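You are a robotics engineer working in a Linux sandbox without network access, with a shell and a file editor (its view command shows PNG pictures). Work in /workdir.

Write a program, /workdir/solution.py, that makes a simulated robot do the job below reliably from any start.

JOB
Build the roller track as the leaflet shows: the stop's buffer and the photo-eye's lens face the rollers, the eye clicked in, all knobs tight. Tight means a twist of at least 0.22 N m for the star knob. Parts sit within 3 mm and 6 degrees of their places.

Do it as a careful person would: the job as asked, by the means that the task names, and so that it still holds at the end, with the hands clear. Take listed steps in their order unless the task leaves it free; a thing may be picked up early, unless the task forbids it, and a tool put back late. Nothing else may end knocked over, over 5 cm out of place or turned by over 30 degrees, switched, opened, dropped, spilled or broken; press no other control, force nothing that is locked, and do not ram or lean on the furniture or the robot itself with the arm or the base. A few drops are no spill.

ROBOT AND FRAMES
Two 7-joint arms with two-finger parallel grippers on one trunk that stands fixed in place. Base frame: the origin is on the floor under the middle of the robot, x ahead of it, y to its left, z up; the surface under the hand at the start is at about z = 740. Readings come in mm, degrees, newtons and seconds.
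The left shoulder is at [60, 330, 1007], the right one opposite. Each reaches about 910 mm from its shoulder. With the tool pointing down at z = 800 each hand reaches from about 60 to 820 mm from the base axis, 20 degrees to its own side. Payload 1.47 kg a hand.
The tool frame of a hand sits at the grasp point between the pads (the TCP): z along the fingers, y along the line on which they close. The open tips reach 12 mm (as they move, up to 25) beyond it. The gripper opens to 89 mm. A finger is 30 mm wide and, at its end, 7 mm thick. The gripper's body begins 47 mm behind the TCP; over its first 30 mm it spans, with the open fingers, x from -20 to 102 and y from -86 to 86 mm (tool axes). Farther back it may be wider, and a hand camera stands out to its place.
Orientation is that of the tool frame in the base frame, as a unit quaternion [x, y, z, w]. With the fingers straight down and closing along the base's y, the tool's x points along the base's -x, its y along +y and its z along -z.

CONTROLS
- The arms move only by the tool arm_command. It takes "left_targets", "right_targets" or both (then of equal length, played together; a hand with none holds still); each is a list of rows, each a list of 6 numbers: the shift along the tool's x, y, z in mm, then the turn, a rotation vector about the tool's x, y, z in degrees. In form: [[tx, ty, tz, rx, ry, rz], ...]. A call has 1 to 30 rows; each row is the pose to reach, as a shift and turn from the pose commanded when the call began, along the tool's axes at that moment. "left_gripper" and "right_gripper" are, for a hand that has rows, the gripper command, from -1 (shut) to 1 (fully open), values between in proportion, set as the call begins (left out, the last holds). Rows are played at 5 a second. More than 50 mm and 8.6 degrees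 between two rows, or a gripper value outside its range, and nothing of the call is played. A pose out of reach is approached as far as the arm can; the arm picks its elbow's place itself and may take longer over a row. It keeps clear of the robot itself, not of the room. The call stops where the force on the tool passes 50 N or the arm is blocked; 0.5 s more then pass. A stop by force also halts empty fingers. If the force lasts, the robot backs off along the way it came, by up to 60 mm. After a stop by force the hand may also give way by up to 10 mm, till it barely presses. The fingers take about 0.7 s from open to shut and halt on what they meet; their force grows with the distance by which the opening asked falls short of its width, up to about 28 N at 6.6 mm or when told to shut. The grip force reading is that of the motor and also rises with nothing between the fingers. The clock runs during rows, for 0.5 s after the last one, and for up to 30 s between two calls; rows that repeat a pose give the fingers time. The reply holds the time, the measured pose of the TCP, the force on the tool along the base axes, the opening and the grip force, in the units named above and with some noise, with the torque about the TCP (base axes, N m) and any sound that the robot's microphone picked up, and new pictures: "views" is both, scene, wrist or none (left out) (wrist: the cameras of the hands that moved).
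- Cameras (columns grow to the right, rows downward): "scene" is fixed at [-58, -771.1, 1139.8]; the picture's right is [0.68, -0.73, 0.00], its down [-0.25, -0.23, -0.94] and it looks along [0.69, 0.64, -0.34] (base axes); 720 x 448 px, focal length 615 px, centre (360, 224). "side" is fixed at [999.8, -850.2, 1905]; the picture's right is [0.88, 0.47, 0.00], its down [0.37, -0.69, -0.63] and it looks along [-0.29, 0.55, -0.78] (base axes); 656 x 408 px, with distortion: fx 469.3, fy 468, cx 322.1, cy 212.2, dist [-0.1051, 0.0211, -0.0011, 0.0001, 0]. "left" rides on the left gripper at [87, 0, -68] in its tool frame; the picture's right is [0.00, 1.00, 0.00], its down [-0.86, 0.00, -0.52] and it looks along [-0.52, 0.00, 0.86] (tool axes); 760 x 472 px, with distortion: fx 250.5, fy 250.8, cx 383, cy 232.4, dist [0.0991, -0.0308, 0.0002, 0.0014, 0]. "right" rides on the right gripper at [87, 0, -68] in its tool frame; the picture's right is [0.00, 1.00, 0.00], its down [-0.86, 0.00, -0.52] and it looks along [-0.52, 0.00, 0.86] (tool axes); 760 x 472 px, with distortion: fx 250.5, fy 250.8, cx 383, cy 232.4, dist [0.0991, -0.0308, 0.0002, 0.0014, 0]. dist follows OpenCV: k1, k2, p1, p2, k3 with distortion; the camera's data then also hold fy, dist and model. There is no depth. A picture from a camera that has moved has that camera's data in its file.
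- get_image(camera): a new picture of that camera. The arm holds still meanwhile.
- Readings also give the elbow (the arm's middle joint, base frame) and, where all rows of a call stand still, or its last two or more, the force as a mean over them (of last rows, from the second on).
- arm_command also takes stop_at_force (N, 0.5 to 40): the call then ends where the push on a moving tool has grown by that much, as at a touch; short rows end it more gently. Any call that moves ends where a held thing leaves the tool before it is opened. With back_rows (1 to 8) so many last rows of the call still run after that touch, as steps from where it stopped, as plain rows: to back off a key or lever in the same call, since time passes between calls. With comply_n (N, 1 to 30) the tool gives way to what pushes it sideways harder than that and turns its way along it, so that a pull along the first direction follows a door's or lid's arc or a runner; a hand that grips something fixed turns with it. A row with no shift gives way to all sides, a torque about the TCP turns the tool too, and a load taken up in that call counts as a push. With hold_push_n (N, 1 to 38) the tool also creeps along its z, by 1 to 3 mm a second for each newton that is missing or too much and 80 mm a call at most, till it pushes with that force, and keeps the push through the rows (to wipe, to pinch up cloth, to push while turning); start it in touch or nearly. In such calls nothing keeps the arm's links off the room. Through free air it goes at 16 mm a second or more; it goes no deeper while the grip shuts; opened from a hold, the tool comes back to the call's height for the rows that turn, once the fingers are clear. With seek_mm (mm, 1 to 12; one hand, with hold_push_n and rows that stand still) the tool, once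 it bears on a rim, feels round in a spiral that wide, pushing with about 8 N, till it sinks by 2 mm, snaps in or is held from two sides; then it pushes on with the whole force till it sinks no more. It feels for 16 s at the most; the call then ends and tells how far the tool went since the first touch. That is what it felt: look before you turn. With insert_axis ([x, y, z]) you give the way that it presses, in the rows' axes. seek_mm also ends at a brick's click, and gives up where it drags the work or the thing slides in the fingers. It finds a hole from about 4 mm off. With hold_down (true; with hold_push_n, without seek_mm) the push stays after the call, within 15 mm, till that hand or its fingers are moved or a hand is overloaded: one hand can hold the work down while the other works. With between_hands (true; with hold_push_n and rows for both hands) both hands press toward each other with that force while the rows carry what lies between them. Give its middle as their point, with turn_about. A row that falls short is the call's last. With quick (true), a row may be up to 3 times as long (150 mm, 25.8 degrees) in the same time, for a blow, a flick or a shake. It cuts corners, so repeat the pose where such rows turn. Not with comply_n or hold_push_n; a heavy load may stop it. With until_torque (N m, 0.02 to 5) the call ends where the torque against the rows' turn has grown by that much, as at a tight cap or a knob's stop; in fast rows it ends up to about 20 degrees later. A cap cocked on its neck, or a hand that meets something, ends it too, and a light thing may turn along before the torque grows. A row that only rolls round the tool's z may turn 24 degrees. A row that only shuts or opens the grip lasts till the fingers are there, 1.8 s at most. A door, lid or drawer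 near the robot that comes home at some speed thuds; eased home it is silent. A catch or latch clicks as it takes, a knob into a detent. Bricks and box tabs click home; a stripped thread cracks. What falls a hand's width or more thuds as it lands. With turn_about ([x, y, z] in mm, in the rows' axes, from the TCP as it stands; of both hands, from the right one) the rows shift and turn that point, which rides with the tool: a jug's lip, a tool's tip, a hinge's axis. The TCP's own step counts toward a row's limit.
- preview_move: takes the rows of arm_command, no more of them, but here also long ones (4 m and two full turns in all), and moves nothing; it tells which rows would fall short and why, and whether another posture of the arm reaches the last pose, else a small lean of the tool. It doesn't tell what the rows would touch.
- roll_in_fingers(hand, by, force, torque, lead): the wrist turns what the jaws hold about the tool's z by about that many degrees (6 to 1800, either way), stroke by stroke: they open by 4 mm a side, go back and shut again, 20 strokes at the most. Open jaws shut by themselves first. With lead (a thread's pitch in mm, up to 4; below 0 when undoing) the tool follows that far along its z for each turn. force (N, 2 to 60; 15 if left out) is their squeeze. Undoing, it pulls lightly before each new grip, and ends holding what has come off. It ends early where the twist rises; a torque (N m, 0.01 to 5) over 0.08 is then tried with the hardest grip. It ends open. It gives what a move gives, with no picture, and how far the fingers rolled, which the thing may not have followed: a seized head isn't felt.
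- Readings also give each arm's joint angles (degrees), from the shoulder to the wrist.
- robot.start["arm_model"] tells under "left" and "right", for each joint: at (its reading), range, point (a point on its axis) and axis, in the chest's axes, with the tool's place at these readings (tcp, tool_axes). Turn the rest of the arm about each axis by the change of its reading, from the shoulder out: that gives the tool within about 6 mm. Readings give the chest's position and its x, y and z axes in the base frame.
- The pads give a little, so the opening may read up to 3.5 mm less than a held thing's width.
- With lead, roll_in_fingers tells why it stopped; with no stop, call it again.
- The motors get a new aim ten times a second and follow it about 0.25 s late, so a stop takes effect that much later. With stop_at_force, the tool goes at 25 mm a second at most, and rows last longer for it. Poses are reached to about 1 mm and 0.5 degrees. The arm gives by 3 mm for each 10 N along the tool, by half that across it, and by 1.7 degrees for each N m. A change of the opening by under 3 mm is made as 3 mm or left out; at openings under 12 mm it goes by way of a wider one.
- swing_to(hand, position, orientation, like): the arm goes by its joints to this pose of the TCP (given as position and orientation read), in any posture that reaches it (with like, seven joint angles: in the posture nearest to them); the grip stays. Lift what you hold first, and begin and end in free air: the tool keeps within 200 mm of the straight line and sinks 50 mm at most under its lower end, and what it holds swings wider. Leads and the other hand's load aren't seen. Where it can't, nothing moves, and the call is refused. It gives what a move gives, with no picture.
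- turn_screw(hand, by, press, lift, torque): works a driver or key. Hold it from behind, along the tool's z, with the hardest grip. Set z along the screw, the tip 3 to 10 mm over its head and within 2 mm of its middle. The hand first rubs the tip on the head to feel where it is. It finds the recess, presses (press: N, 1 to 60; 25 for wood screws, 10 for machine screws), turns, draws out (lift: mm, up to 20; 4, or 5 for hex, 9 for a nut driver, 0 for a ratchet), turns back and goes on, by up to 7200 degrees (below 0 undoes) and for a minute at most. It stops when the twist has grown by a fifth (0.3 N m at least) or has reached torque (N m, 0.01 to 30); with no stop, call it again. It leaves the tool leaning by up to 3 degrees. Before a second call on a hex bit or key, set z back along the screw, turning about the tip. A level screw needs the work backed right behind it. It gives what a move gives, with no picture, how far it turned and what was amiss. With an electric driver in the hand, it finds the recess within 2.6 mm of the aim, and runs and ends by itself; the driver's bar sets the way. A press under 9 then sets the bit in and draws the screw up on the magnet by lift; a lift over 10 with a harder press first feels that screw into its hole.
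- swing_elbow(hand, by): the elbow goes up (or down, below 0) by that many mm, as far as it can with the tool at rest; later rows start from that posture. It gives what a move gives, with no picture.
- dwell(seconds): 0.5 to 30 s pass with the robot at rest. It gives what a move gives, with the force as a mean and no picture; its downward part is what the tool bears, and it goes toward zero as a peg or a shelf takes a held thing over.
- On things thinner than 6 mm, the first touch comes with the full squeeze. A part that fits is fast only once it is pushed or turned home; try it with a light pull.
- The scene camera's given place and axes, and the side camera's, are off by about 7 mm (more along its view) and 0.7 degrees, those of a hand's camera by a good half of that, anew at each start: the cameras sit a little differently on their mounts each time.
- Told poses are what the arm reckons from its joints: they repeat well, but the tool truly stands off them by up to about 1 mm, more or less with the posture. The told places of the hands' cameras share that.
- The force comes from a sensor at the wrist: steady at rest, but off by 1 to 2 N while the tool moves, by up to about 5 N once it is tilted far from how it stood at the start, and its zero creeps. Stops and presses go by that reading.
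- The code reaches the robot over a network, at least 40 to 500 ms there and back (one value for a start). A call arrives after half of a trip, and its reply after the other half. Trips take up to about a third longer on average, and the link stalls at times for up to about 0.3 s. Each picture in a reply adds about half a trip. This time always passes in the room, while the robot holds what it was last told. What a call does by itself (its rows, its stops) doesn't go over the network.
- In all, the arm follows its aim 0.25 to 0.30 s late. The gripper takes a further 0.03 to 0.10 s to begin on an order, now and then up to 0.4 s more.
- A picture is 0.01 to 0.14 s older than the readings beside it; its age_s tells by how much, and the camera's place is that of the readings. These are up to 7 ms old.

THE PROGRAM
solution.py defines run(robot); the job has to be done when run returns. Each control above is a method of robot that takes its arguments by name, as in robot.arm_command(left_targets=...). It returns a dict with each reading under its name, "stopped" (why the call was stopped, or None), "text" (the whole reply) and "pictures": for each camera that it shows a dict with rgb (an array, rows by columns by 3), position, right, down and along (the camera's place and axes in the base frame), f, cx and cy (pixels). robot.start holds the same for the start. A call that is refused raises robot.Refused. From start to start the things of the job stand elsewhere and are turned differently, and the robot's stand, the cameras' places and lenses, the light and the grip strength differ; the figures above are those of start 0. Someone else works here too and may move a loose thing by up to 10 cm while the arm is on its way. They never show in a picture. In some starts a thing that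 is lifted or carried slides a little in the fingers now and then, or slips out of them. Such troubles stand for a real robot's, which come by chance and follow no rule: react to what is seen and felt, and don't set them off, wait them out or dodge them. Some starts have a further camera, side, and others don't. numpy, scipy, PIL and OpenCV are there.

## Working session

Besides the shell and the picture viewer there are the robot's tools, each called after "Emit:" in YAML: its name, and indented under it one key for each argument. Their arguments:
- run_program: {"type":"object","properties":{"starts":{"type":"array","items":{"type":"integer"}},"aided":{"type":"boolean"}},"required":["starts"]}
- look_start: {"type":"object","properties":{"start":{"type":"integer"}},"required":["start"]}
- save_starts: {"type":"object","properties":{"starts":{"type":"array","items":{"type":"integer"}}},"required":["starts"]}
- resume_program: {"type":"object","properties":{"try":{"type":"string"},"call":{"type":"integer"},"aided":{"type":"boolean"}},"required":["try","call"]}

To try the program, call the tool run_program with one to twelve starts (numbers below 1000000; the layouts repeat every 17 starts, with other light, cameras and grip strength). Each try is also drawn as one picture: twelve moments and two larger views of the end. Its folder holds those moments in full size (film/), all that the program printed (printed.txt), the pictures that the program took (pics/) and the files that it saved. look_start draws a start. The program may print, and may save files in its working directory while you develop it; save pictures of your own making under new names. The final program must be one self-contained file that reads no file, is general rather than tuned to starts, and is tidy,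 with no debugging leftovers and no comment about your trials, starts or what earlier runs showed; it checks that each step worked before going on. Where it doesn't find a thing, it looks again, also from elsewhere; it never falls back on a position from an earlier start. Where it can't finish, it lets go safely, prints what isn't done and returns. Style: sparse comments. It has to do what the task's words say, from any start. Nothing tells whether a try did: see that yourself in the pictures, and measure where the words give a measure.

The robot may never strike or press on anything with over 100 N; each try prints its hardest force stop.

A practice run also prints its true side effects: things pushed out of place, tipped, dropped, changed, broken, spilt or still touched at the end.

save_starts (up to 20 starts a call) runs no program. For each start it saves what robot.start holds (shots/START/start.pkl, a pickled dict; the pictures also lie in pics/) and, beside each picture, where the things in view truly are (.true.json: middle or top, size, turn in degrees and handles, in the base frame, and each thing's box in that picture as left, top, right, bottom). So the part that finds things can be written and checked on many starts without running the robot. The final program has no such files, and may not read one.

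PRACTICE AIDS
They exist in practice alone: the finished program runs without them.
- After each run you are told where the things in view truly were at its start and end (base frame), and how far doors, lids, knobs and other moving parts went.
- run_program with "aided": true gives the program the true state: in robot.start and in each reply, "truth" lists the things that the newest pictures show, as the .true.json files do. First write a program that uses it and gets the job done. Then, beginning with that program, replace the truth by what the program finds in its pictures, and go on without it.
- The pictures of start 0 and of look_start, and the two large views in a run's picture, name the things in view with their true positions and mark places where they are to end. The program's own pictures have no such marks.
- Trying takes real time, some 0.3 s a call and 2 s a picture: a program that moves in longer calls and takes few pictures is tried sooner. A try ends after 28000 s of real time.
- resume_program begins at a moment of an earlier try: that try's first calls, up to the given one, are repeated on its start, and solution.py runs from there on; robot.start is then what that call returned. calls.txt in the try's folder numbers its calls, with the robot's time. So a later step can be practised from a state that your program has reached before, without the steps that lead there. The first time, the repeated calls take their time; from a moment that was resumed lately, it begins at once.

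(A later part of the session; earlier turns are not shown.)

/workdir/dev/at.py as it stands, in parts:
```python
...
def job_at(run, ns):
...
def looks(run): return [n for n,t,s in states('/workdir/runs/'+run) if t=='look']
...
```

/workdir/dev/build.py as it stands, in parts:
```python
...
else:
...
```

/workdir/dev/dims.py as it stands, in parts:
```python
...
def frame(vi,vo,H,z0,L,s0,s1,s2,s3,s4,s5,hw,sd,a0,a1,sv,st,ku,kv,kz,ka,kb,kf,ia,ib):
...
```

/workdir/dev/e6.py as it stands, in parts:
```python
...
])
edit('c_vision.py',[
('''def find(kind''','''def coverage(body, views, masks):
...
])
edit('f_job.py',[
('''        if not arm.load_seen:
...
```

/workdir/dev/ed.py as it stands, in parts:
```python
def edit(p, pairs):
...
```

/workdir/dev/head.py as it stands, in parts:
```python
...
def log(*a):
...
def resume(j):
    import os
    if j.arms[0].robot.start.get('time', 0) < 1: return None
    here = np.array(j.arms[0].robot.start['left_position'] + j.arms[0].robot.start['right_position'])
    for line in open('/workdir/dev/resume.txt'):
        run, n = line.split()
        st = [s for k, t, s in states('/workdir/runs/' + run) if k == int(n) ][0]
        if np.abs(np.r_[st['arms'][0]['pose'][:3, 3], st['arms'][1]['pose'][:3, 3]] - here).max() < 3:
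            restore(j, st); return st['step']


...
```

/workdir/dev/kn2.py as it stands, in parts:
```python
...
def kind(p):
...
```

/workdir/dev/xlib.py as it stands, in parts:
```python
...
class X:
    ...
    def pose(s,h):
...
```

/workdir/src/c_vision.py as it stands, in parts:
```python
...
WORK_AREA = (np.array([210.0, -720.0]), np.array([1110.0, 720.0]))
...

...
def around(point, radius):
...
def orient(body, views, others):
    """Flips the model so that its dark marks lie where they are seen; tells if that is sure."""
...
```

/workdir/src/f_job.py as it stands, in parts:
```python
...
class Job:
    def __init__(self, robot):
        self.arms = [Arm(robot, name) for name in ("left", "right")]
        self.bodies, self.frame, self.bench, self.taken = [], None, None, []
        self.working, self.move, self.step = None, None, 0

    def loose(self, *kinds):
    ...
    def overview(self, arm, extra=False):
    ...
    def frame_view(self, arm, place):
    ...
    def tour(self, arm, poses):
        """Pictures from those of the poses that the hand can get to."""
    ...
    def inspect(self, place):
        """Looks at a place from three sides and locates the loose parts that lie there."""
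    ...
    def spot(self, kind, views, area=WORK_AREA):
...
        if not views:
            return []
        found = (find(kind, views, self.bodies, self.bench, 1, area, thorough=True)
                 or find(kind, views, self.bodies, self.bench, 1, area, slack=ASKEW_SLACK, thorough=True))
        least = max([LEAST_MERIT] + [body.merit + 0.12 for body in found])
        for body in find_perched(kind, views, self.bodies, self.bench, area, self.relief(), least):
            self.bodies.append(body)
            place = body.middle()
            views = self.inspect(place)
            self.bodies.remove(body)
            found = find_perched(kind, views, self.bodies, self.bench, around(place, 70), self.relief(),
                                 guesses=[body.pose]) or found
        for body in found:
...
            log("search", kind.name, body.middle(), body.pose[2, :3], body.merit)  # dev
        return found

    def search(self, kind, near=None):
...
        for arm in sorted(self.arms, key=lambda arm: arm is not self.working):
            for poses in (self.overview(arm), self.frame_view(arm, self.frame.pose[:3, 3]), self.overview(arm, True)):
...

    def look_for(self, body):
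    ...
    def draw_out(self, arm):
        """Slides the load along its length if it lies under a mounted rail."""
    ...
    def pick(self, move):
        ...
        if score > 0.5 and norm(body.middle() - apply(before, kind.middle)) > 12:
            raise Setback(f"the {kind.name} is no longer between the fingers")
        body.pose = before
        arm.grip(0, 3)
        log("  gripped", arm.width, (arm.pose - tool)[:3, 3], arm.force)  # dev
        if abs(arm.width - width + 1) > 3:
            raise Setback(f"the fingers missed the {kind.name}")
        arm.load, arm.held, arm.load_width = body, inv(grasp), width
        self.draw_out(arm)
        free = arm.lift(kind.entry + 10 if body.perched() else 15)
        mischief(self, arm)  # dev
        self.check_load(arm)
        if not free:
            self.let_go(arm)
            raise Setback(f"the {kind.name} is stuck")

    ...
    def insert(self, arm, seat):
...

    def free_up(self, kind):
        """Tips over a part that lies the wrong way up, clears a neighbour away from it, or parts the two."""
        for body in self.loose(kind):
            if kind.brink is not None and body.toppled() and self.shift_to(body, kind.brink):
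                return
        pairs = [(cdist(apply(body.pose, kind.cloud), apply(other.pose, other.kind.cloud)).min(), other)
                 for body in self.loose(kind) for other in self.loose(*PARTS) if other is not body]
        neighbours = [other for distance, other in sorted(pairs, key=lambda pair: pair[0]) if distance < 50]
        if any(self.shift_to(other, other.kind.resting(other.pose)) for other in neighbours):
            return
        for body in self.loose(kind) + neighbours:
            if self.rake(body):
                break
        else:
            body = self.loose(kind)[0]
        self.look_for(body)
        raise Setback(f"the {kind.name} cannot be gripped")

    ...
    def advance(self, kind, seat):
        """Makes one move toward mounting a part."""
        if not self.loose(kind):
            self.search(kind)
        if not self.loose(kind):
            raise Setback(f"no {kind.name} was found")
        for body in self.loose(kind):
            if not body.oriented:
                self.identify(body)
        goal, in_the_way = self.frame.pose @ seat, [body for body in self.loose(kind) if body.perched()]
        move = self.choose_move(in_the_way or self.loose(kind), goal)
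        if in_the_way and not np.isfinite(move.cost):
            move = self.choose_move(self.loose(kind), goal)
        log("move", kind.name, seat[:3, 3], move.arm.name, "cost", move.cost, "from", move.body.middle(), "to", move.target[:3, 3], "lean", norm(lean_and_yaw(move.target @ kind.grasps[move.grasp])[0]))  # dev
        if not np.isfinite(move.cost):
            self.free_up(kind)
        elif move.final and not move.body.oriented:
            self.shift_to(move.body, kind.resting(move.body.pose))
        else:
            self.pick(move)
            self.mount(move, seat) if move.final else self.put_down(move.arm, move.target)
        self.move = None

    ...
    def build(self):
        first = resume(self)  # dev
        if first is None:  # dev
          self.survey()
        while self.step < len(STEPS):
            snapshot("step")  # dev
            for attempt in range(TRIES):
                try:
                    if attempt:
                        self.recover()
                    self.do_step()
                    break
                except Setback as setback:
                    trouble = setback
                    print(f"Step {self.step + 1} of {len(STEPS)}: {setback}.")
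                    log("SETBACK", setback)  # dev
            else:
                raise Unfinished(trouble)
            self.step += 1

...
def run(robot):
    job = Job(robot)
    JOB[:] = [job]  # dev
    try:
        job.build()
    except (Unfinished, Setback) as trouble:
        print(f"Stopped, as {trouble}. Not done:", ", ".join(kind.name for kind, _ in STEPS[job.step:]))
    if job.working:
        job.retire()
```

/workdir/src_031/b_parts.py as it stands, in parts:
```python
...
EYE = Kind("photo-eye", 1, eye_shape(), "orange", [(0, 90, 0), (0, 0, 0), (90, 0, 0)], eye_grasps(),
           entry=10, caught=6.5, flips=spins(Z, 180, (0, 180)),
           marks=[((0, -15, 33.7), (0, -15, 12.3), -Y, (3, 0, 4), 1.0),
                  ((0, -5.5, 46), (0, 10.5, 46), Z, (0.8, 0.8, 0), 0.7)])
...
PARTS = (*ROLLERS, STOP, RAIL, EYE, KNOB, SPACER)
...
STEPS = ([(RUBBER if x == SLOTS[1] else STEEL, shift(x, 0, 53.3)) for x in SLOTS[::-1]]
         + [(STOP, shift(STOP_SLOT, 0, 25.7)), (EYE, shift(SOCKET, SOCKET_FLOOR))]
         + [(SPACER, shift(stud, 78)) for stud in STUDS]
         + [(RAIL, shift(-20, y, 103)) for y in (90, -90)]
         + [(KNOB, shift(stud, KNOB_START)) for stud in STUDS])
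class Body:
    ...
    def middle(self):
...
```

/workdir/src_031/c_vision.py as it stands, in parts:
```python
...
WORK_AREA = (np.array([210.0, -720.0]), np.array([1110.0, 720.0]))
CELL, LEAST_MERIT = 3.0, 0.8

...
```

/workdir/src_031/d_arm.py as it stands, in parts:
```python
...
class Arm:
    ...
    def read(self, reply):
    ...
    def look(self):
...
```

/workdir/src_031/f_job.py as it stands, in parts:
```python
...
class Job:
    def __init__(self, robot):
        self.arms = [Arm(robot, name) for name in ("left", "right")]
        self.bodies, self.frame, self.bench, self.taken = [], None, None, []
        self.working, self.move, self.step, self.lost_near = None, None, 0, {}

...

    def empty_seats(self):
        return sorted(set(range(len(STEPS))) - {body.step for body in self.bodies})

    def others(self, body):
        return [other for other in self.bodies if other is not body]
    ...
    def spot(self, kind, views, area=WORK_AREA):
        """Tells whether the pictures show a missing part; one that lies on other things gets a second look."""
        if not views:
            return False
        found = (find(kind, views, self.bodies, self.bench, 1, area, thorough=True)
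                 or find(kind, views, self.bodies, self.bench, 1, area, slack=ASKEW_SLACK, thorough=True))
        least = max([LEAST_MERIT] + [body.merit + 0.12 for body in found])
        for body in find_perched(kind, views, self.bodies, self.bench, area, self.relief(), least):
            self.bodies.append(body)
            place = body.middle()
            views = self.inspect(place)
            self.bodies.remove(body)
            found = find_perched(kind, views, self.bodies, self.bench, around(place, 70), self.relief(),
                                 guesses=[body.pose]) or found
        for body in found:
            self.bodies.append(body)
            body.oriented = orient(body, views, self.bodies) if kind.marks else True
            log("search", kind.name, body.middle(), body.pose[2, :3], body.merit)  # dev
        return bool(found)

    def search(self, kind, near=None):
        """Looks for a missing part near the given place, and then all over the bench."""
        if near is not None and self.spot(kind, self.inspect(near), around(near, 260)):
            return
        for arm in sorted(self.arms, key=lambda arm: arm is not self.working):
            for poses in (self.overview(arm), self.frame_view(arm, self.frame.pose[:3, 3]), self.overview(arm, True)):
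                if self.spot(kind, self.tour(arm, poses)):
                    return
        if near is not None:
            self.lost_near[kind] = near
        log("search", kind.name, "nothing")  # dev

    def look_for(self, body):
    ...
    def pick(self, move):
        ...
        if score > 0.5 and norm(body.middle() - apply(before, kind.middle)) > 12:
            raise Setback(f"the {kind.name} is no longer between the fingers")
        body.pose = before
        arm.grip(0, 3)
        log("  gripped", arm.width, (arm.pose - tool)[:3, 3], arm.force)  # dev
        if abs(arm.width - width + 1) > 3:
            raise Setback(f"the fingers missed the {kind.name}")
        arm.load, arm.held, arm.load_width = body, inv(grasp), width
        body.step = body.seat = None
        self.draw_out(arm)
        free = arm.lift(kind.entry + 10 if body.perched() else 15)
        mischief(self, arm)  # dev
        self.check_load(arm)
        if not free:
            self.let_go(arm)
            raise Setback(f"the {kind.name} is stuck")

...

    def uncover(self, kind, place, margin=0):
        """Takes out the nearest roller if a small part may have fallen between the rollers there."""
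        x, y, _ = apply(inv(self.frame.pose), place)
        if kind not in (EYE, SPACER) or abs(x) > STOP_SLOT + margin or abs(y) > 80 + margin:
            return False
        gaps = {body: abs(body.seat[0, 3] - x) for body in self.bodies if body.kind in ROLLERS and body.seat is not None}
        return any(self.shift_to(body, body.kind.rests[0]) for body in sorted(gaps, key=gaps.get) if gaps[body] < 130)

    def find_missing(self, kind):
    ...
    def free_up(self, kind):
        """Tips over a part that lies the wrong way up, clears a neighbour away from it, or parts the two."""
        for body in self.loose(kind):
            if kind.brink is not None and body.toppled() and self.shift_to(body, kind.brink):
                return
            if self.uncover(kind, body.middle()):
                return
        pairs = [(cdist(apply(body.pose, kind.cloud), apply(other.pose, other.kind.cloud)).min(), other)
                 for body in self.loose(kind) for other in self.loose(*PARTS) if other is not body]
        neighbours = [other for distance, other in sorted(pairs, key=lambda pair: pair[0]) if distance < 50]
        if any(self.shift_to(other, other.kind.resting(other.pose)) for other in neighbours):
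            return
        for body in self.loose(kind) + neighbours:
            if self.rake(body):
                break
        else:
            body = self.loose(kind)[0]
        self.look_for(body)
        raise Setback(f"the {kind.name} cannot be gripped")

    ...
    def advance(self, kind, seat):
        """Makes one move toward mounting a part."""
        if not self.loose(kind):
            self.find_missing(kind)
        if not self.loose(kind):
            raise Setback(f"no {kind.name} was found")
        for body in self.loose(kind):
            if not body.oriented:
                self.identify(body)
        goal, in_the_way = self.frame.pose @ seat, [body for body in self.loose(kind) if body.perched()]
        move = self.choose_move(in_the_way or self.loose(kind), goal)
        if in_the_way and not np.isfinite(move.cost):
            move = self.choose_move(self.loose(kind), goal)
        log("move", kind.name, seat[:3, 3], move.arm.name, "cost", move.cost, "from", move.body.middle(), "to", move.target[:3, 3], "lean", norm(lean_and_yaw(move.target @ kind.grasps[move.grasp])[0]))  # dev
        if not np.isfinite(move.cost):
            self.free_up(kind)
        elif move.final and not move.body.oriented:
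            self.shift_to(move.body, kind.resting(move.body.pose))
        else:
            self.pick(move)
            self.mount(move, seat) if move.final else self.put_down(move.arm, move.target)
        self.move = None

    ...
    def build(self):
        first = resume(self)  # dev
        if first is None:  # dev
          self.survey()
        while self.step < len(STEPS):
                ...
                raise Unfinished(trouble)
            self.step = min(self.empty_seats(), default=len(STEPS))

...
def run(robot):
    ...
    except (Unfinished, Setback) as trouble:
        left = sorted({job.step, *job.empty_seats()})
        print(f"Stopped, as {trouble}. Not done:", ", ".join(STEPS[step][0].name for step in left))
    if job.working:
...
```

```bash
cd /workdir && cp -r src src_031 && cat > /tmp/e.py <<'EOF'
import sys; sys.path.insert(0,'/workdir/dev')
from ed import edit
s=open('/workdir/src/f_job.py').read()
a=s.index('    def uncover('); b=s.index('    def free_up(')
edit('f_job.py',[
(s[a:b],''),
("self.working, self.move, self.step, self.lost_near = None, None, 0, {}","self.working, self.move, self.step = None, None, 0"),
('''    def empty_seats(self):
        return sorted(set(range(len(STEPS))) - {body.step for body in self.bodies})

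''',''),
("        body.step = body.seat = None\n        self.draw_out(arm)","        self.draw_out(arm)"),
("            if self.uncover(kind, body.middle()):\n                return\n",""),
("            self.find_missing(kind)","            self.search(kind)"),
("            self.step = min(self.empty_seats(), default=len(STEPS))","            self.step += 1"),
('''        left = sorted({job.step, *job.empty_seats()})
        print(f"Stopped, as {trouble}. Not done:", ", ".join(STEPS[step][0].name for step in left))''',
'''        print(f"Stopped, as {trouble}. Not done:", ", ".join(kind.name for kind, _ in STEPS[job.step:]))'''),
('''        """Tells whether the pictures show a missing part; one that lies on other things gets a second look."""
        if not views:
            return False
''','''        """The missing part, if the pictures show it; one that lies on other things gets a second look."""
        if not views:
            return []
'''),
('''        for body in found:
            self.bodies.append(body)
            body.oriented = orient(body, views, self.bodies) if kind.marks else True
            log("search", kind.name, body.middle(), body.pose[2, :3], body.merit)  # dev
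        return bool(found)
''','''        for body in found:
            body.oriented = orient(body, views, self.bodies + [body]) if kind.marks else True
            log("search", kind.name, body.middle(), body.pose[2, :3], body.merit)  # dev
        return found
'''),
('''        """Looks for a missing part near the given place, and then all over the bench."""
        if near is not None and self.spot(kind, self.inspect(near), around(near, 260)):
            return
        for arm in sorted(self.arms, key=lambda arm: arm is not self.working):
            for poses in (self.overview(arm), self.frame_view(arm, self.frame.pose[:3, 3]), self.overview(arm, True)):
                if self.spot(kind, self.tour(arm, poses)):
                    return
        if near is not None:
            self.lost_near[kind] = near
        log("search", kind.name, "nothing")  # dev
''','''        """Looks for a missing part near the given place and, while there is doubt, all over the bench."""
        found = [] if near is None else self.spot(kind, self.inspect(near), around(near, 260))
        for arm in sorted(self.arms, key=lambda arm: arm is not self.working):
            for poses in (self.overview(arm), self.frame_view(arm, self.frame.pose[:3, 3]), self.overview(arm, True)):
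                if all(body.merit < SURE_MERIT for body in found):
                    found = found + self.spot(kind, self.tour(arm, poses))
        self.bodies += sorted(found, key=lambda body: -body.merit)[:1]
        log("searched", kind.name, [body.merit for body in found])  # dev
'''),
])
edit('c_vision.py',[("CELL, LEAST_MERIT = 3.0, 0.8","CELL, LEAST_MERIT, SURE_MERIT = 3.0, 0.8, 0.98")])
EOF
python3 /tmp/e.py; diff src_029/f_job.py src/f_job.py; for f in a_geometry b_parts c_vision d_arm e_plan; do diff src_029/$f.py src/$f.py; done; cat dev/chk.py; grep -h "search " runs/*02[6-9]*/printed.txt 2>/dev/null | head -60; ls runs | tail -30
```

```text
171c171
<                 usual = kind.rests[:2 if kind in (STEEL, RUBBER) else 1]
---
>                 usual = kind.rests[:2 if kind in ROLLERS else 1]
204c204,206
<         """Tells whether the pictures show a missing part; one that lies on other things gets a second look."""
---
>         """The missing part, if the pictures show it; one that lies on other things gets a second look."""
>         if not views:
>             return []
216,217c218
<             self.bodies.append(body)
<             body.oriented = orient(body, views, self.bodies) if kind.marks else True
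---
>             body.oriented = orient(body, views, self.bodies + [body]) if kind.marks else True
219c220
<         return bool(found)
---
>         return found
222,225c223,224
<         """Looks for a missing part near the given place, and then all over the bench."""
<         views = [] if near is None else self.inspect(near)
<         if views and self.spot(kind, views, around(near, 260)):
<             return
---
>         """Looks for a missing part near the given place and, while there is doubt, all over the bench."""
>         found = [] if near is None else self.spot(kind, self.inspect(near), around(near, 260))
228,231c227,230
<                 views = self.tour(arm, poses)
<                 if views and self.spot(kind, views):
<                     return
<         log("search", kind.name, "nothing")  # dev
---
>                 if all(body.merit < SURE_MERIT for body in found):
>                     found = found + self.spot(kind, self.tour(arm, poses))
>         self.bodies += sorted(found, key=lambda body: -body.merit)[:1]
>         log("searched", kind.name, [body.merit for body in found])  # dev
261a262
>     holds += grasps((0, 0, 50), (90, 270), 18, 30, (0, 60), 3, X * 180, (0, 0, 33))
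290c291,292
< STOP = Kind("end stop", 1, stop_shape(), "yellow", [(0, 0, 0), (0, 90, 0), (0, -83, 0), (90, 0, 0), (-90, 0, 0)],
---
> STOP = Kind("end stop", 1, stop_shape(), "yellow",
>             [(0, 0, 0), (0, 90, 0), (0, -83, 0), (90, 0, 0), (-90, 0, 0), (180, 0, 0)],
308c310,311
< PARTS = (RUBBER, STEEL, STOP, RAIL, EYE, KNOB, SPACER)
---
> ROLLERS = (RUBBER, STEEL)
> PARTS = (*ROLLERS, STOP, RAIL, EYE, KNOB, SPACER)
330c333
<         return self.kind in (STEEL, RUBBER) and abs(self.pose[2, 3] - self.kind.rests[1][2, 3]) < 4
---
>         return self.kind in ROLLERS and abs(self.pose[2, 3] - self.kind.rests[1][2, 3]) < 4
208c208
< CELL, LEAST_MERIT = 3.0, 0.8
---
> CELL, LEAST_MERIT, SURE_MERIT = 3.0, 0.8, 0.98
271c271
<     return [8, 8, 3, 1.5, 1.5, 8] if kind in (STEEL, RUBBER) else [8, 8, 0.2, 0.1, 0.1, 10]
---
>     return [8, 8, 3, 1.5, 1.5, 8] if kind in ROLLERS else [8, 8, 0.2, 0.1, 0.1, 10]
54c54,55
<         return np.where(fine, cost + (np.maximum(20 - joints[..., 5], 0) / 30) ** 2, np.inf)
---
>         cost += (np.maximum(joints[..., 3] - 156, 0) / 5) ** 2 + (np.maximum(20 - joints[..., 5], 0) / 30) ** 2
>         return np.where(fine, cost, np.inf)
29c29
<     stepped = body.kind in (STEEL, RUBBER) and body.seat is not None
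---
>     stepped = body.kind in ROLLERS and body.seat is not None
import ast,re,builtins,collections
s=open('/workdir/solution.py').read(); t=ast.parse(s)
print(len(s.split('\n')),'lines; longest',max(map(len,s.split('\n'))))
print('leftovers:',re.findall(r'\b(log\(|snapshot|mischief|resume|JOB|open\(|# dev|truth|pickle)',re.sub(r'np\.log\(','',s)))
loads=collections.Counter(n.id for n in ast.walk(t) if isinstance(n,ast.Name) and isinstance(n.ctx,ast.Load))
attrs=collections.Counter(n.attr for n in ast.walk(t) if isinstance(n,ast.Attribute) and isinstance(n.ctx,ast.Load))
defs={n.name for n in ast.walk(t) if isinstance(n,(ast.FunctionDef,ast.ClassDef))}
print('unused defs',[d for d in defs if not loads[d] and not attrs[d]])
print('unused globals',[n.id for st in t.body if isinstance(st,ast.Assign) for n in ast.walk(st) if isinstance(n,ast.Name) and isinstance(n.ctx,ast.Store) and not loads[n.id]])
print('unused attrs',{n.attr for n in ast.walk(t) if isinstance(n,ast.Attribute) and isinstance(n.ctx,ast.Store) and not attrs[n.attr]})
imp=[(a.asname or a.name) for n in ast.walk(t) if isinstance(n,(ast.Import,ast.ImportFrom)) for a in n.names]
print('unused imports',[i for i in imp if not loads[i]])
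stores={n.id for n in ast.walk(t) if isinstance(n,ast.Name) and isinstance(n.ctx,ast.Store)}|{a.arg for a in ast.walk(t) if isinstance(a,ast.arg)}|{h.name for h in ast.walk(t) if isinstance(h,ast.ExceptHandler)}
print('undefined',[n for n in loads if n not in stores|defs|set(imp) and not hasattr(builtins,n)])
for f in ast.walk(t):
    if isinstance(f,ast.FunctionDef):
        L={n.id for n in ast.walk(f) if isinstance(n,ast.Name) and isinstance(n.ctx,ast.Load)}
        u={n.id for n in ast.walk(f) if isinstance(n,ast.Name) and isinstance(n.ctx,ast.Store)}|{a.arg for a in f.args.args}
        u={x for x in u-L if x not in('_','self')}
        if u: print('unused local in',f.name,u)
print([l.strip() for l in s.split('\n') if '#' in l and '-----' not in l])
print([i+1 for i,l in enumerate(s.split('\n')) if len(l)>125])
027_start2015
027_start2016
027_start2017
027_start2018
027_start2019
027_start2020
027_start2021
027_start2022
027_start2023
028_start2009
028_start2016
028_start2020
029_start2032
029_start2033
029_start2034
029_start2035
029_start2036
029_start2037
029_start2038
029_start2039
029_start2040
029_start2041
030_start2032
030_start2034
030_start2040
030_start2041
031_start2032
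031_start2034
031_start2040
031_start2041
```

```bash
cd /workdir && python3 dev/build.py lib && cd dev && cat > /tmp/t.py <<'EOF'
import sys; sys.path.insert(0,'/workdir/dev')
from at import *
import time
run='029_start2033'
L=looks(run); print(L[:24])
out=job_at(run,L[2:5]); views=[v for _,_,v in out]
j=job_at(run,[L[22]])[0][0]
print([(b.kind.name,b.middle().round()) for b in j.loose(*PARTS)])
for kind in (EYE,):
    b=j.loose(kind)[0]; at=b.middle()
    calls=[]
    j.inspect=lambda place: calls.append('i') or []
    n=[0]
    def tour(arm,poses):
        n[0]+=1; calls.append('t'); return views if n[0]==2 else []
    j.tour=tour
    t=time.time(); j.look_for(b); print(kind.name,calls,[(x.middle()-at,x.merit,x.oriented) for x in j.loose(kind)],time.time()-t)
EOF
timeout 150 python3 /tmp/t.py 2>&1 | tail -12; cd /workdir && python3 dev/build.py final && python3 dev/chk.py
```

```text
[2, 4, 6, 8, 10, 12, 14, 16, 18, 21, 23, 25, 27, 29, 31, 33, 36, 39, 43, 45, 50, 52, 55, 64]
[('rubber roller', array([727., 280., 770.])), ('steel roller', array([549., 305., 770.])), ('steel roller', array([489., 314., 770.])), ('steel roller', array([417., 227., 759.])), ('end stop', array([379., -50., 773.])), ('guide rail', array([ 499., -285.,  749.])), ('guide rail', array([ 513., -347.,  749.])), ('photo-eye', array([ 492., -465.,  750.])), ('star knob', array([ 745., -328.,  755.])), ('star knob', array([ 628., -560.,  755.])), ('star knob', array([ 606., -450.,  755.])), ('star knob', array([ 397., -473.,  755.])), ('spacer', array([ 775., -389.,  756.])), ('spacer', array([ 401., -591.,  756.])), ('spacer', array([ 472., -572.,  756.])), ('spacer', array([ 339., -129.,  756.]))]
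photo-eye ['i', 't', 't', 't', 't', 't', 't'] [] 4.664383411407471
1988 lines; longest 125
leftovers: []
unused defs ['run', '__init__']
unused globals []
unused attrs set()
unused imports []
undefined []
['# Along the track x runs toward the stop and y toward the photo-eye; z is up from the bench.', '# Where on the pads a part is taken: offset across the finger, depth from its tip, and cost.', "# Most of the frame's edges also fit when it is taken end for end, or one slot along."]
[]
```

```bash
cd /workdir/dev && sed -i 's/L\[2:5\]/L[9:13]/; s/for kind in (EYE,):/for kind in (EYE,STOP):/' /tmp/t.py && timeout 150 python3 /tmp/t.py 2>&1 | tail -4; cd /workdir; cp solution.py final_032.py; cp -r src src_032; grep -c "" solution.py
```

```text
[2, 4, 6, 8, 10, 12, 14, 16, 18, 21, 23, 25, 27, 29, 31, 33, 36, 39, 43, 45, 50, 52, 55, 64]
[('rubber roller', array([727., 280., 770.])), ('steel roller', array([549., 305., 770.])), ('steel roller', array([489., 314., 770.])), ('steel roller', array([417., 227., 759.])), ('end stop', array([379., -50., 773.])), ('guide rail', array([ 499., -285.,  749.])), ('guide rail', array([ 513., -347.,  749.])), ('photo-eye', array([ 492., -465.,  750.])), ('star knob', array([ 745., -328.,  755.])), ('star knob', array([ 628., -560.,  755.])), ('star knob', array([ 606., -450.,  755.])), ('star knob', array([ 397., -473.,  755.])), ('spacer', array([ 775., -389.,  756.])), ('spacer', array([ 401., -591.,  756.])), ('spacer', array([ 472., -572.,  756.])), ('spacer', array([ 339., -129.,  756.]))]
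photo-eye ['i', 't', 't', 't', 't', 't', 't'] [(array([ 7.44,  1.23, -0.14]), np.float64(0.922428542997118), False)] 15.388704299926758
end stop ['i', 't', 't', 't', 't', 't', 't'] [(array([3.74, 4.01, 0.01]), np.float64(0.8009400552926589), True)] 34.97336459159851
1987
```

Emit:
run_program:
  starts: [2042,2043,2044,2045,2046,2047,2048,2049,2050,2051]

```text
start 2042: the program ran to its end; ended at 1172 s after 553 calls; force stops 0; side effects: none; picture: runs/032_start2042/film.png
truly, at the start (base frame, mm): track frame middle [509.0, -55.0, 802.0], turned -87.0 degrees; steel roller middle [591.0, 312.0, 770.0], turned -4.0 degrees; rubber roller middle [808.0, 249.0, 762.0], turned -93.0 degrees; steel roller middle [397.0, 322.0, 759.0], turned 179.0 degrees; steel roller middle [651.0, 309.0, 770.0], turned -4.0 degrees; steel roller middle [532.0, 316.0, 770.0], turned -4.0 degrees; end stop middle [341.0, 22.0, 773.0], turned 178.0 degrees; guide rail middle [506.0, -288.0, 749.0], turned 1.0 degrees; spacer middle [742.0, -524.0, 756.0], turned 49.0 degrees; spacer middle [338.0, -219.0, 756.0], turned 75.0 degrees; guide rail middle [502.0, -356.0, 749.0], turned 4.0 degrees; spacer middle [719.0, -371.0, 756.0], turned 160.0 degrees; spacer middle [642.0, -486.0, 756.0], turned -7.0 degrees; photo-eye middle [665.0, -571.0, 750.0], turned 83.0 degrees; star knob middle [428.0, -467.0, 755.0], turned 14.0 degrees; star knob middle [791.0, -361.0, 755.0], turned 166.0 degrees
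truly, at the end (base frame, mm): track frame middle [509.0, -55.0, 802.0], turned -87.0 degrees; steel roller middle [484.0, -37.0, 793.0], turned -87.0 degrees; rubber roller middle [482.0, 24.0, 793.0], turned -87.0 degrees; steel roller middle [491.0, -155.0, 793.0], turned -87.0 degrees; steel roller middle [488.0, -96.0, 793.0], turned -87.0 degrees; steel roller middle [478.0, 83.0, 793.0], turned -87.0 degrees; end stop middle [494.0, -205.0, 799.0], turned -87.0 degrees; guide rail middle [395.0, -41.0, 843.0], turned 93.0 degrees; spacer middle [390.0, 49.0, 818.0], turned 52.0 degrees; spacer middle [570.0, 59.0, 818.0], turned 94.0 degrees; guide rail middle [575.0, -31.0, 843.0], turned 93.0 degrees; spacer middle [400.0, -131.0, 818.0], turned 180.0 degrees; spacer middle [580.0, -121.0, 818.0], turned -17.0 degrees; photo-eye middle [619.0, -167.0, 813.0], turned -87.0 degrees; star knob middle [579.0, -121.0, 867.0], turned 25.0 degrees; star knob middle [399.0, -131.0, 867.0], turned -68.0 degrees
Step 4 of 17: the rubber roller is no longer between the fingers.

start 2043: the program ran to its end; ended at 1485 s after 652 calls; force stops 0; side effects: none; picture: runs/032_start2043/film.png
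truly, at the start (base frame, mm): track frame middle [694.0, 10.0, 802.0], turned -91.0 degrees; steel roller middle [625.0, 325.0, 770.0], turned 0.0 degrees; rubber roller middle [814.0, 358.0, 759.0], turned 172.0 degrees; steel roller middle [505.0, 325.0, 770.0], turned 0.0 degrees; steel roller middle [685.0, 325.0, 770.0], turned 0.0 degrees; steel roller middle [565.0, 325.0, 770.0], turned 0.0 degrees; end stop middle [536.0, 77.0, 773.0], turned 0.0 degrees; guide rail middle [624.0, -239.0, 749.0], turned 1.0 degrees; spacer middle [518.0, -73.0, 756.0], turned 108.0 degrees; spacer middle [817.0, -229.0, 756.0], turned 24.0 degrees; guide rail middle [696.0, -316.0, 749.0], turned 2.0 degrees; spacer middle [634.0, -477.0, 756.0], turned -115.0 degrees; spacer middle [519.0, -461.0, 756.0], turned 41.0 degrees; photo-eye middle [501.0, -339.0, 750.0], turned 66.0 degrees; star knob middle [440.0, -119.0, 755.0], turned 43.0 degrees; star knob middle [811.0, -425.0, 755.0], turned -21.0 degrees
truly, at the end (base frame, mm): track frame middle [694.0, 10.0, 802.0], turned -91.0 degrees; steel roller middle [671.0, 31.0, 793.0], turned 89.0 degrees; rubber roller middle [672.0, 91.0, 793.0], turned 89.0 degrees; steel roller middle [670.0, -89.0, 793.0], turned 89.0 degrees; steel roller middle [673.0, 150.0, 793.0], turned 89.0 degrees; steel roller middle [670.0, -29.0, 793.0], turned 89.0 degrees; end stop middle [668.0, -139.0, 799.0], turned -91.0 degrees; guide rail middle [582.0, 31.0, 843.0], turned 89.0 degrees; spacer middle [763.0, 119.0, 818.0], turned 152.0 degrees; spacer middle [760.0, -61.0, 818.0], turned 9.0 degrees; guide rail middle [762.0, 29.0, 843.0], turned 89.0 degrees; spacer middle [583.0, 123.0, 818.0], turned -102.0 degrees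; spacer middle [580.0, -58.0, 818.0], turned 24.0 degrees; photo-eye middle [797.0, -109.0, 813.0], turned -91.0 degrees; star knob middle [763.0, 119.0, 867.0], turned 41.0 degrees; star knob middle [580.0, -58.0, 867.0], turned -17.0 degrees

start 2044: the program ran to its end; ended at 1273 s after 625 calls; force stops 0; side effects: none; picture: runs/032_start2044/film.png
truly, at the start (base frame, mm): track frame middle [634.0, 137.0, 802.0], turned -95.0 degrees; steel roller middle [563.0, 492.0, 770.0], turned -1.0 degrees; rubber roller middle [683.0, 489.0, 770.0], turned -1.0 degrees; steel roller middle [443.0, 494.0, 770.0], turned -1.0 degrees; steel roller middle [386.0, 507.0, 759.0], turned 175.0 degrees; steel roller middle [503.0, 493.0, 770.0], turned -1.0 degrees; end stop middle [431.0, 164.0, 773.0], turned -11.0 degrees; guide rail middle [570.0, -99.0, 749.0], turned 3.0 degrees; spacer middle [412.0, -26.0, 756.0], turned -72.0 degrees; spacer middle [560.0, -375.0, 756.0], turned -170.0 degrees; guide rail middle [524.0, -190.0, 749.0], turned -7.0 degrees; spacer middle [759.0, -77.0, 756.0], turned 59.0 degrees; spacer middle [551.0, -332.0, 756.0], turned -134.0 degrees; photo-eye middle [719.0, -160.0, 750.0], turned -132.0 degrees; star knob middle [625.0, -277.0, 755.0], turned -4.0 degrees; star knob middle [442.0, -315.0, 755.0], turned 66.0 degrees
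truly, at the end (base frame, mm): track frame middle [635.0, 137.0, 802.0], turned -95.0 degrees; steel roller middle [603.0, 40.0, 793.0], turned 85.0 degrees; rubber roller middle [617.0, 219.0, 793.0], turned -95.0 degrees; steel roller middle [614.0, 160.0, 793.0], turned -95.0 degrees; steel roller middle [623.0, 278.0, 793.0], turned 85.0 degrees; steel roller middle [609.0, 99.0, 793.0], turned -95.0 degrees; end stop middle [599.0, -9.0, 799.0], turned -95.0 degrees; guide rail middle [703.0, 152.0, 843.0], turned -94.0 degrees; spacer middle [710.0, 242.0, 818.0], turned -61.0 degrees; spacer middle [516.0, 77.0, 818.0], turned -159.0 degrees; guide rail middle [524.0, 166.0, 843.0], turned 85.0 degrees; spacer middle [696.0, 63.0, 818.0], turned 54.0 degrees; spacer middle [531.0, 256.0, 818.0], turned 11.0 degrees; photo-eye middle [729.0, 11.0, 813.0], turned -95.0 degrees; star knob middle [530.0, 256.0, 867.0], turned 45.0 degrees; star knob middle [516.0, 77.0, 867.0], turned 82.0 degrees
Step 3 of 17: the steel roller does not sit right.
Step 5 of 17: the steel roller was not where it had been.

start 2045: the program ran to its end; ended at 1122 s after 588 calls; force stops 0; side effects: none; picture: runs/032_start2045/film.png
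truly, at the start (base frame, mm): track frame middle [592.0, 84.0, 802.0], turned -92.0 degrees; steel roller middle [644.0, 388.0, 770.0], turned 6.0 degrees; rubber roller middle [763.0, 400.0, 770.0], turned 6.0 degrees; steel roller middle [524.0, 376.0, 770.0], turned 6.0 degrees; steel roller middle [703.0, 394.0, 770.0], turned 6.0 degrees; steel roller middle [584.0, 382.0, 770.0], turned 6.0 degrees; end stop middle [413.0, 47.0, 773.0], turned 5.0 degrees; guide rail middle [533.0, -202.0, 749.0], turned 177.0 degrees; spacer middle [449.0, -256.0, 756.0], turned -109.0 degrees; spacer middle [719.0, -201.0, 756.0], turned -116.0 degrees; guide rail middle [615.0, -264.0, 749.0], turned 0.0 degrees; spacer middle [463.0, -407.0, 756.0], turned 140.0 degrees; spacer middle [699.0, -127.0, 756.0], turned 97.0 degrees; photo-eye middle [751.0, -388.0, 750.0], turned -74.0 degrees; star knob middle [531.0, -318.0, 755.0], turned -153.0 degrees; star knob middle [500.0, -144.0, 755.0], turned 15.0 degrees
truly, at the end (base frame, mm): track frame middle [592.0, 84.0, 802.0], turned -92.0 degrees; steel roller middle [569.0, 106.0, 793.0], turned -92.0 degrees; rubber roller middle [571.0, 165.0, 793.0], turned 88.0 degrees; steel roller middle [565.0, -15.0, 793.0], turned 88.0 degrees; steel roller middle [574.0, 225.0, 793.0], turned 88.0 degrees; steel roller middle [567.0, 46.0, 793.0], turned 88.0 degrees; end stop middle [564.0, -64.0, 799.0], turned -92.0 degrees; guide rail middle [659.0, 102.0, 843.0], turned 88.0 degrees; spacer middle [476.0, 19.0, 818.0], turned -82.0 degrees; spacer middle [663.0, 192.0, 818.0], turned -43.0 degrees; guide rail middle [479.0, 109.0, 843.0], turned 88.0 degrees; spacer middle [656.0, 13.0, 818.0], turned 123.0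 degrees; spacer middle [483.0, 199.0, 818.0], turned 96.0 degrees; photo-eye middle [692.0, -37.0, 813.0], turned -92.0 degrees; star knob middle [656.0, 12.0, 867.0], turned -147.0 degrees; star knob middle [663.0, 192.0, 867.0], turned 32.0 degrees

start 2046: the program ran to its end; ended at 1220 s after 607 calls; force stops 0; side effects: none; picture: runs/032_start2046/film.png
truly, at the start (base frame, mm): track frame middle [621.0, 12.0, 802.0], turned -94.0 degrees; steel roller middle [591.0, 338.0, 770.0], turned -15.0 degrees; rubber roller middle [706.0, 306.0, 770.0], turned -15.0 degrees; steel roller middle [475.0, 370.0, 770.0], turned -15.0 degrees; steel roller middle [648.0, 322.0, 770.0], turned -15.0 degrees; steel roller middle [533.0, 354.0, 770.0], turned -15.0 degrees; end stop middle [409.0, -71.0, 773.0], turned -4.0 degrees; guide rail middle [566.0, -246.0, 749.0], turned 5.0 degrees; spacer middle [743.0, -400.0, 756.0], turned -146.0 degrees; spacer middle [659.0, -195.0, 756.0], turned -175.0 degrees; guide rail middle [567.0, -321.0, 749.0], turned -6.0 degrees; spacer middle [439.0, -437.0, 756.0], turned -178.0 degrees; spacer middle [397.0, -275.0, 756.0], turned -75.0 degrees; photo-eye middle [847.0, -272.0, 750.0], turned -74.0 degrees; star knob middle [691.0, -486.0, 755.0], turned -139.0 degrees; star knob middle [558.0, -414.0, 755.0], turned 133.0 degrees
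truly, at the end (base frame, mm): track frame middle [621.0, 12.0, 802.0], turned -94.0 degrees; steel roller middle [599.0, 34.0, 793.0], turned -93.0 degrees; rubber roller middle [603.0, 93.0, 793.0], turned -94.0 degrees; steel roller middle [592.0, -86.0, 793.0], turned -94.0 degrees; steel roller middle [607.0, 153.0, 793.0], turned -94.0 degrees; steel roller middle [596.0, -27.0, 793.0], turned -93.0 degrees; end stop middle [589.0, -135.0, 799.0], turned -94.0 degrees; guide rail middle [689.0, 28.0, 843.0], turned 87.0 degrees; spacer middle [694.0, 119.0, 818.0], turned -92.0 degrees; spacer middle [504.0, -51.0, 818.0], turned 137.0 degrees; guide rail middle [510.0, 40.0, 843.0], turned 86.0 degrees; spacer middle [684.0, -62.0, 818.0], turned -167.0 degrees; spacer middle [516.0, 129.0, 818.0], turned -78.0 degrees; photo-eye middle [718.0, -112.0, 813.0], turned -93.0 degrees; star knob middle [683.0, -62.0, 867.0], turned -124.0 degrees; star knob middle [515.0, 129.0, 867.0], turned 165.0 degrees
Step 2 of 17: the steel roller slipped out.
Step 7 of 17: the photo-eye is held the wrong way round.
Step 13 of 17: the guide rail was not where it had been.

start 2047: the program ran to its end; ended at 1091 s after 550 calls; force stops 0; side effects: none; picture: runs/032_start2047/film.png
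truly, at the start (base frame, mm): track frame middle [625.0, -21.0, 802.0], turned -88.0 degrees; steel roller middle [561.0, 337.0, 770.0], turned 5.0 degrees; rubber roller middle [681.0, 347.0, 770.0], turned 5.0 degrees; steel roller middle [442.0, 327.0, 770.0], turned 5.0 degrees; steel roller middle [772.0, 344.0, 759.0], turned -5.0 degrees; steel roller middle [502.0, 332.0, 770.0], turned 5.0 degrees; end stop middle [434.0, 74.0, 773.0], turned 11.0 degrees; guide rail middle [557.0, -257.0, 749.0], turned 0.0 degrees; spacer middle [408.0, -397.0, 756.0], turned -73.0 degrees; spacer middle [558.0, -396.0, 756.0], turned 45.0 degrees; guide rail middle [570.0, -299.0, 749.0], turned 0.0 degrees; spacer middle [590.0, -558.0, 756.0], turned -54.0 degrees; spacer middle [759.0, -295.0, 756.0], turned -127.0 degrees; photo-eye middle [835.0, -204.0, 750.0], turned -68.0 degrees; star knob middle [466.0, -390.0, 755.0], turned 115.0 degrees; star knob middle [458.0, -461.0, 755.0], turned -143.0 degrees
truly, at the end (base frame, mm): track frame middle [625.0, -22.0, 802.0], turned -88.0 degrees; steel roller middle [605.0, -122.0, 793.0], turned 92.0 degrees; rubber roller middle [598.0, 57.0, 793.0], turned 92.0 degrees; steel roller middle [601.0, -3.0, 793.0], turned 92.0 degrees; steel roller middle [598.0, 117.0, 793.0], turned -88.0 degrees; steel roller middle [604.0, -63.0, 793.0], turned 92.0 degrees; end stop middle [606.0, -171.0, 799.0], turned -88.0 degrees; guide rail middle [512.0, -5.0, 843.0], turned 92.0 degrees; spacer middle [514.0, -95.0, 818.0], turned -85.0 degrees; spacer middle [509.0, 85.0, 818.0], turned 76.0 degrees; guide rail middle [691.0, 1.0, 843.0], turned 92.0 degrees; spacer middle [694.0, -90.0, 818.0], turned -22.0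 degrees; spacer middle [689.0, 91.0, 818.0], turned -110.0 degrees; photo-eye middle [733.0, -136.0, 813.0], turned -88.0 degrees; star knob middle [514.0, -95.0, 867.0], turned 137.0 degrees; star knob middle [508.0, 85.0, 867.0], turned -103.0 degrees

start 2048: the program ran to its end; ended at 1120 s after 541 calls; force stops 0; side effects: none; picture: runs/032_start2048/film.png
truly, at the start (base frame, mm): track frame middle [582.0, -11.0, 802.0], turned -89.0 degrees; steel roller middle [513.0, 328.0, 770.0], turned -7.0 degrees; rubber roller middle [720.0, 304.0, 762.0], turned -100.0 degrees; steel roller middle [394.0, 343.0, 770.0], turned -7.0 degrees; steel roller middle [573.0, 321.0, 770.0], turned -7.0 degrees; steel roller middle [454.0, 336.0, 770.0], turned -7.0 degrees; end stop middle [396.0, 15.0, 773.0], turned 165.0 degrees; guide rail middle [565.0, -236.0, 749.0], turned -4.0 degrees; spacer middle [369.0, -113.0, 756.0], turned -101.0 degrees; spacer middle [559.0, -429.0, 756.0], turned 131.0 degrees; guide rail middle [609.0, -348.0, 749.0], turned -175.0 degrees; spacer middle [407.0, -551.0, 756.0], turned -129.0 degrees; spacer middle [646.0, -427.0, 756.0], turned 150.0 degrees; photo-eye middle [502.0, -483.0, 750.0], turned 7.0 degrees; star knob middle [599.0, -519.0, 755.0], turned -41.0 degrees; star knob middle [431.0, -322.0, 755.0], turned 140.0 degrees
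truly, at the end (base frame, mm): track frame middle [582.0, -11.0, 802.0], turned -89.0 degrees; steel roller middle [560.0, -52.0, 793.0], turned -89.0 degrees; rubber roller middle [557.0, 68.0, 793.0], turned -89.0 degrees; steel roller middle [557.0, 128.0, 793.0], turned -89.0 degrees; steel roller middle [560.0, -112.0, 793.0], turned -89.0 degrees; steel roller middle [558.0, 8.0, 793.0], turned 91.0 degrees; end stop middle [560.0, -160.0, 799.0], turned -89.0 degrees; guide rail middle [648.0, 10.0, 843.0], turned 91.0 degrees; spacer middle [647.0, 100.0, 818.0], turned -41.0 degrees; spacer middle [467.0, 98.0, 818.0], turned 146.0 degrees; guide rail middle [469.0, 7.0, 843.0], turned -89.0 degrees; spacer middle [650.0, -81.0, 818.0], turned -100.0 degrees; spacer middle [470.0, -82.0, 818.0], turned 166.0 degrees; photo-eye middle [688.0, -128.0, 813.0], turned -89.0 degrees; star knob middle [649.0, -80.0, 867.0], turned -31.0 degrees; star knob middle [467.0, 98.0, 867.0], turned 179.0 degrees

start 2049: the program ran to its end; ended at 1111 s after 546 calls; force stops 0; side effects: none; picture: runs/032_start2049/film.png
truly, at the start (base frame, mm): track frame middle [524.0, 120.0, 802.0], turned -89.0 degrees; steel roller middle [471.0, 473.0, 770.0], turned 1.0 degrees; rubber roller middle [668.0, 516.0, 759.0], turned 160.0 degrees; steel roller middle [351.0, 472.0, 770.0], turned 1.0 degrees; steel roller middle [531.0, 474.0, 770.0], turned 1.0 degrees; steel roller middle [411.0, 473.0, 770.0], turned 1.0 degrees; end stop middle [330.0, 198.0, 773.0], turned 15.0 degrees; guide rail middle [453.0, -127.0, 749.0], turned 8.0 degrees; spacer middle [383.0, -271.0, 756.0], turned -165.0 degrees; spacer middle [547.0, -403.0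, 756.0], turned -113.0 degrees; guide rail middle [462.0, -210.0, 749.0], turned -9.0 degrees; spacer middle [732.0, -406.0, 756.0], turned -148.0 degrees; spacer middle [327.0, -322.0, 756.0], turned 19.0 degrees; photo-eye middle [576.0, -285.0, 750.0], turned -8.0 degrees; star knob middle [404.0, -332.0, 755.0], turned -158.0 degrees; star knob middle [472.0, -316.0, 755.0], turned 101.0 degrees
truly, at the end (base frame, mm): track frame middle [523.0, 120.0, 802.0], turned -89.0 degrees; steel roller middle [501.0, 80.0, 793.0], turned -89.0 degrees; rubber roller middle [499.0, 199.0, 793.0], turned 91.0 degrees; steel roller middle [498.0, 259.0, 793.0], turned -89.0 degrees; steel roller middle [502.0, 20.0, 793.0], turned -89.0 degrees; steel roller middle [500.0, 139.0, 793.0], turned -89.0 degrees; end stop middle [503.0, -30.0, 799.0], turned -89.0 degrees; guide rail middle [411.0, 138.0, 843.0], turned 91.0 degrees; spacer middle [409.0, 228.0, 818.0], turned -179.0 degrees; spacer middle [592.0, 51.0, 818.0], turned -142.0 degrees; guide rail middle [589.0, 141.0, 843.0], turned -89.0 degrees; spacer middle [588.0, 231.0, 818.0], turned -72.0 degrees; spacer middle [412.0, 47.0, 818.0], turned -10.0 degrees; photo-eye middle [630.0, 4.0, 813.0], turned -89.0 degrees; star knob middle [411.0, 48.0, 867.0], turned -133.0 degrees; star knob middle [408.0, 228.0, 867.0], turned 140.0 degrees
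Step 7 of 17: the photo-eye has slid too far in the fingers.

start 2050: the program ran to its end; ended at 1223 s after 580 calls; force stops 0; side effects: none; picture: runs/032_start2050/film.png
truly, at the start (base frame, mm): track frame middle [547.0, -73.0, 802.0], turned -95.0 degrees; steel roller middle [417.0, 227.0, 759.0], turned -3.0 degrees; rubber roller middle [727.0, 280.0, 770.0], turned -8.0 degrees; steel roller middle [489.0, 314.0, 770.0], turned -8.0 degrees; steel roller middle [667.0, 288.0, 770.0], turned -8.0 degrees; steel roller middle [548.0, 306.0, 770.0], turned -8.0 degrees; end stop middle [379.0, -50.0, 773.0], turned 0.0 degrees; guide rail middle [499.0, -284.0, 749.0], turned 1.0 degrees; spacer middle [339.0, -129.0, 756.0], turned 111.0 degrees; spacer middle [472.0, -571.0, 756.0], turned 128.0 degrees; guide rail middle [513.0, -346.0, 749.0], turned 3.0 degrees; spacer middle [775.0, -387.0, 756.0], turned 91.0 degrees; spacer middle [401.0, -590.0, 756.0], turned -135.0 degrees; photo-eye middle [492.0, -465.0, 750.0], turned -66.0 degrees; star knob middle [628.0, -560.0, 755.0], turned -110.0 degrees; star knob middle [605.0, -450.0, 755.0], turned 108.0 degrees
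truly, at the end (base frame, mm): track frame middle [547.0, -73.0, 802.0], turned -95.0 degrees; steel roller middle [537.0, 68.0, 793.0], turned -95.0 degrees; rubber roller middle [531.0, 8.0, 793.0], turned -95.0 degrees; steel roller middle [526.0, -51.0, 793.0], turned -95.0 degrees; steel roller middle [514.0, -170.0, 793.0], turned -95.0 degrees; steel roller middle [520.0, -110.0, 793.0], turned 85.0 degrees; end stop middle [509.0, -219.0, 799.0], turned -95.0 degrees; guide rail middle [436.0, -43.0, 843.0], turned 85.0 degrees; spacer middle [444.0, 47.0, 818.0], turned 165.0 degrees; spacer middle [607.0, -149.0, 818.0], turned 153.0 degrees; guide rail middle [616.0, -59.0, 843.0], turned 85.0 degrees; spacer middle [623.0, 31.0, 818.0], turned 131.0 degrees; spacer middle [428.0, -132.0, 818.0], turned -125.0 degrees; photo-eye middle [640.0, -200.0, 813.0], turned -95.0 degrees; star knob middle [606.0, -149.0, 867.0], turned -94.0 degrees; star knob middle [623.0, 30.0, 867.0], turned 140.0 degrees

start 2051: the program ran to its end; ended at 1197 s after 578 calls; force stops 0; side effects: none; picture: runs/032_start2051/film.png
truly, at the start (base frame, mm): track frame middle [609.0, 79.0, 802.0], turned -91.0 degrees; steel roller middle [555.0, 385.0, 770.0], turned 4.0 degrees; rubber roller middle [806.0, 440.0, 759.0], turned 165.0 degrees; steel roller middle [436.0, 377.0, 770.0], turned 4.0 degrees; steel roller middle [615.0, 389.0, 770.0], turned 4.0 degrees; steel roller middle [496.0, 381.0, 770.0], turned 4.0 degrees; end stop middle [453.0, 120.0, 773.0], turned 179.0 degrees; guide rail middle [534.0, -166.0, 749.0], turned 176.0 degrees; spacer middle [634.0, -412.0, 756.0], turned -161.0 degrees; spacer middle [456.0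, -371.0, 756.0], turned -98.0 degrees; guide rail middle [570.0, -249.0, 749.0], turned 0.0 degrees; spacer middle [843.0, -233.0, 756.0], turned 141.0 degrees; spacer middle [411.0, -300.0, 756.0], turned -102.0 degrees; photo-eye middle [720.0, -145.0, 750.0], turned 86.0 degrees; star knob middle [731.0, -427.0, 755.0], turned -1.0 degrees; star knob middle [572.0, -325.0, 755.0], turned 80.0 degrees
truly, at the end (base frame, mm): track frame middle [609.0, 79.0, 802.0], turned -91.0 degrees; steel roller middle [587.0, 99.0, 793.0], turned -91.0 degrees; rubber roller middle [587.0, 159.0, 793.0], turned -91.0 degrees; steel roller middle [585.0, 39.0, 793.0], turned 89.0 degrees; steel roller middle [584.0, -21.0, 793.0], turned -91.0 degrees; steel roller middle [589.0, 219.0, 793.0], turned -91.0 degrees; end stop middle [583.0, -70.0, 799.0], turned -91.0 degrees; guide rail middle [676.0, 97.0, 843.0], turned 89.0 degrees; spacer middle [675.0, 7.0, 818.0], turned -146.0 degrees; spacer middle [495.0, 11.0, 818.0], turned -100.0 degrees; guide rail middle [497.0, 101.0, 843.0], turned 89.0 degrees; spacer middle [678.0, 188.0, 818.0], turned -175.0 degrees; spacer middle [499.0, 191.0, 818.0], turned -75.0 degrees; photo-eye middle [711.0, -42.0, 813.0], turned -91.0 degrees; star knob middle [678.0, 187.0, 867.0], turned 35.0 degrees; star knob middle [498.0, 191.0, 867.0], turned 100.0 degrees
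Step 2 of 17: the steel roller slipped out.
Step 5 of 17: the steel roller slipped out.
```

```bash
cd /workdir && cmp solution.py final_032.py && echo same; for d in runs/032_start20*; do echo "== $d"; cat $d/printed.txt; done; ls runs/032_start2046 | head; tail -5 runs/032_start2046/calls.txt
```

```text
same
== runs/032_start2042
Step 4 of 17: the rubber roller is no longer between the fingers.
== runs/032_start2043
== runs/032_start2044
Step 3 of 17: the steel roller does not sit right.
Step 5 of 17: the steel roller was not where it had been.
== runs/032_start2045
== runs/032_start2046
Step 2 of 17: the steel roller slipped out.
Step 7 of 17: the photo-eye is held the wrong way round.
Step 13 of 17: the guide rail was not where it had been.
== runs/032_start2047
== runs/032_start2048
== runs/032_start2049
Step 7 of 17: the photo-eye has slid too far in the fingers.
== runs/032_start2050
== runs/032_start2051
Step 2 of 17: the steel roller slipped out.
Step 5 of 17: the steel roller slipped out.
calls.txt
film
film.png
pics
printed.txt
solution.py
603 1213.4 s arm_command
604 1214.5 s arm_command
605 1215.7 s arm_command
606 1218.6 s arm_command
607 1219.9 s swing_to
```

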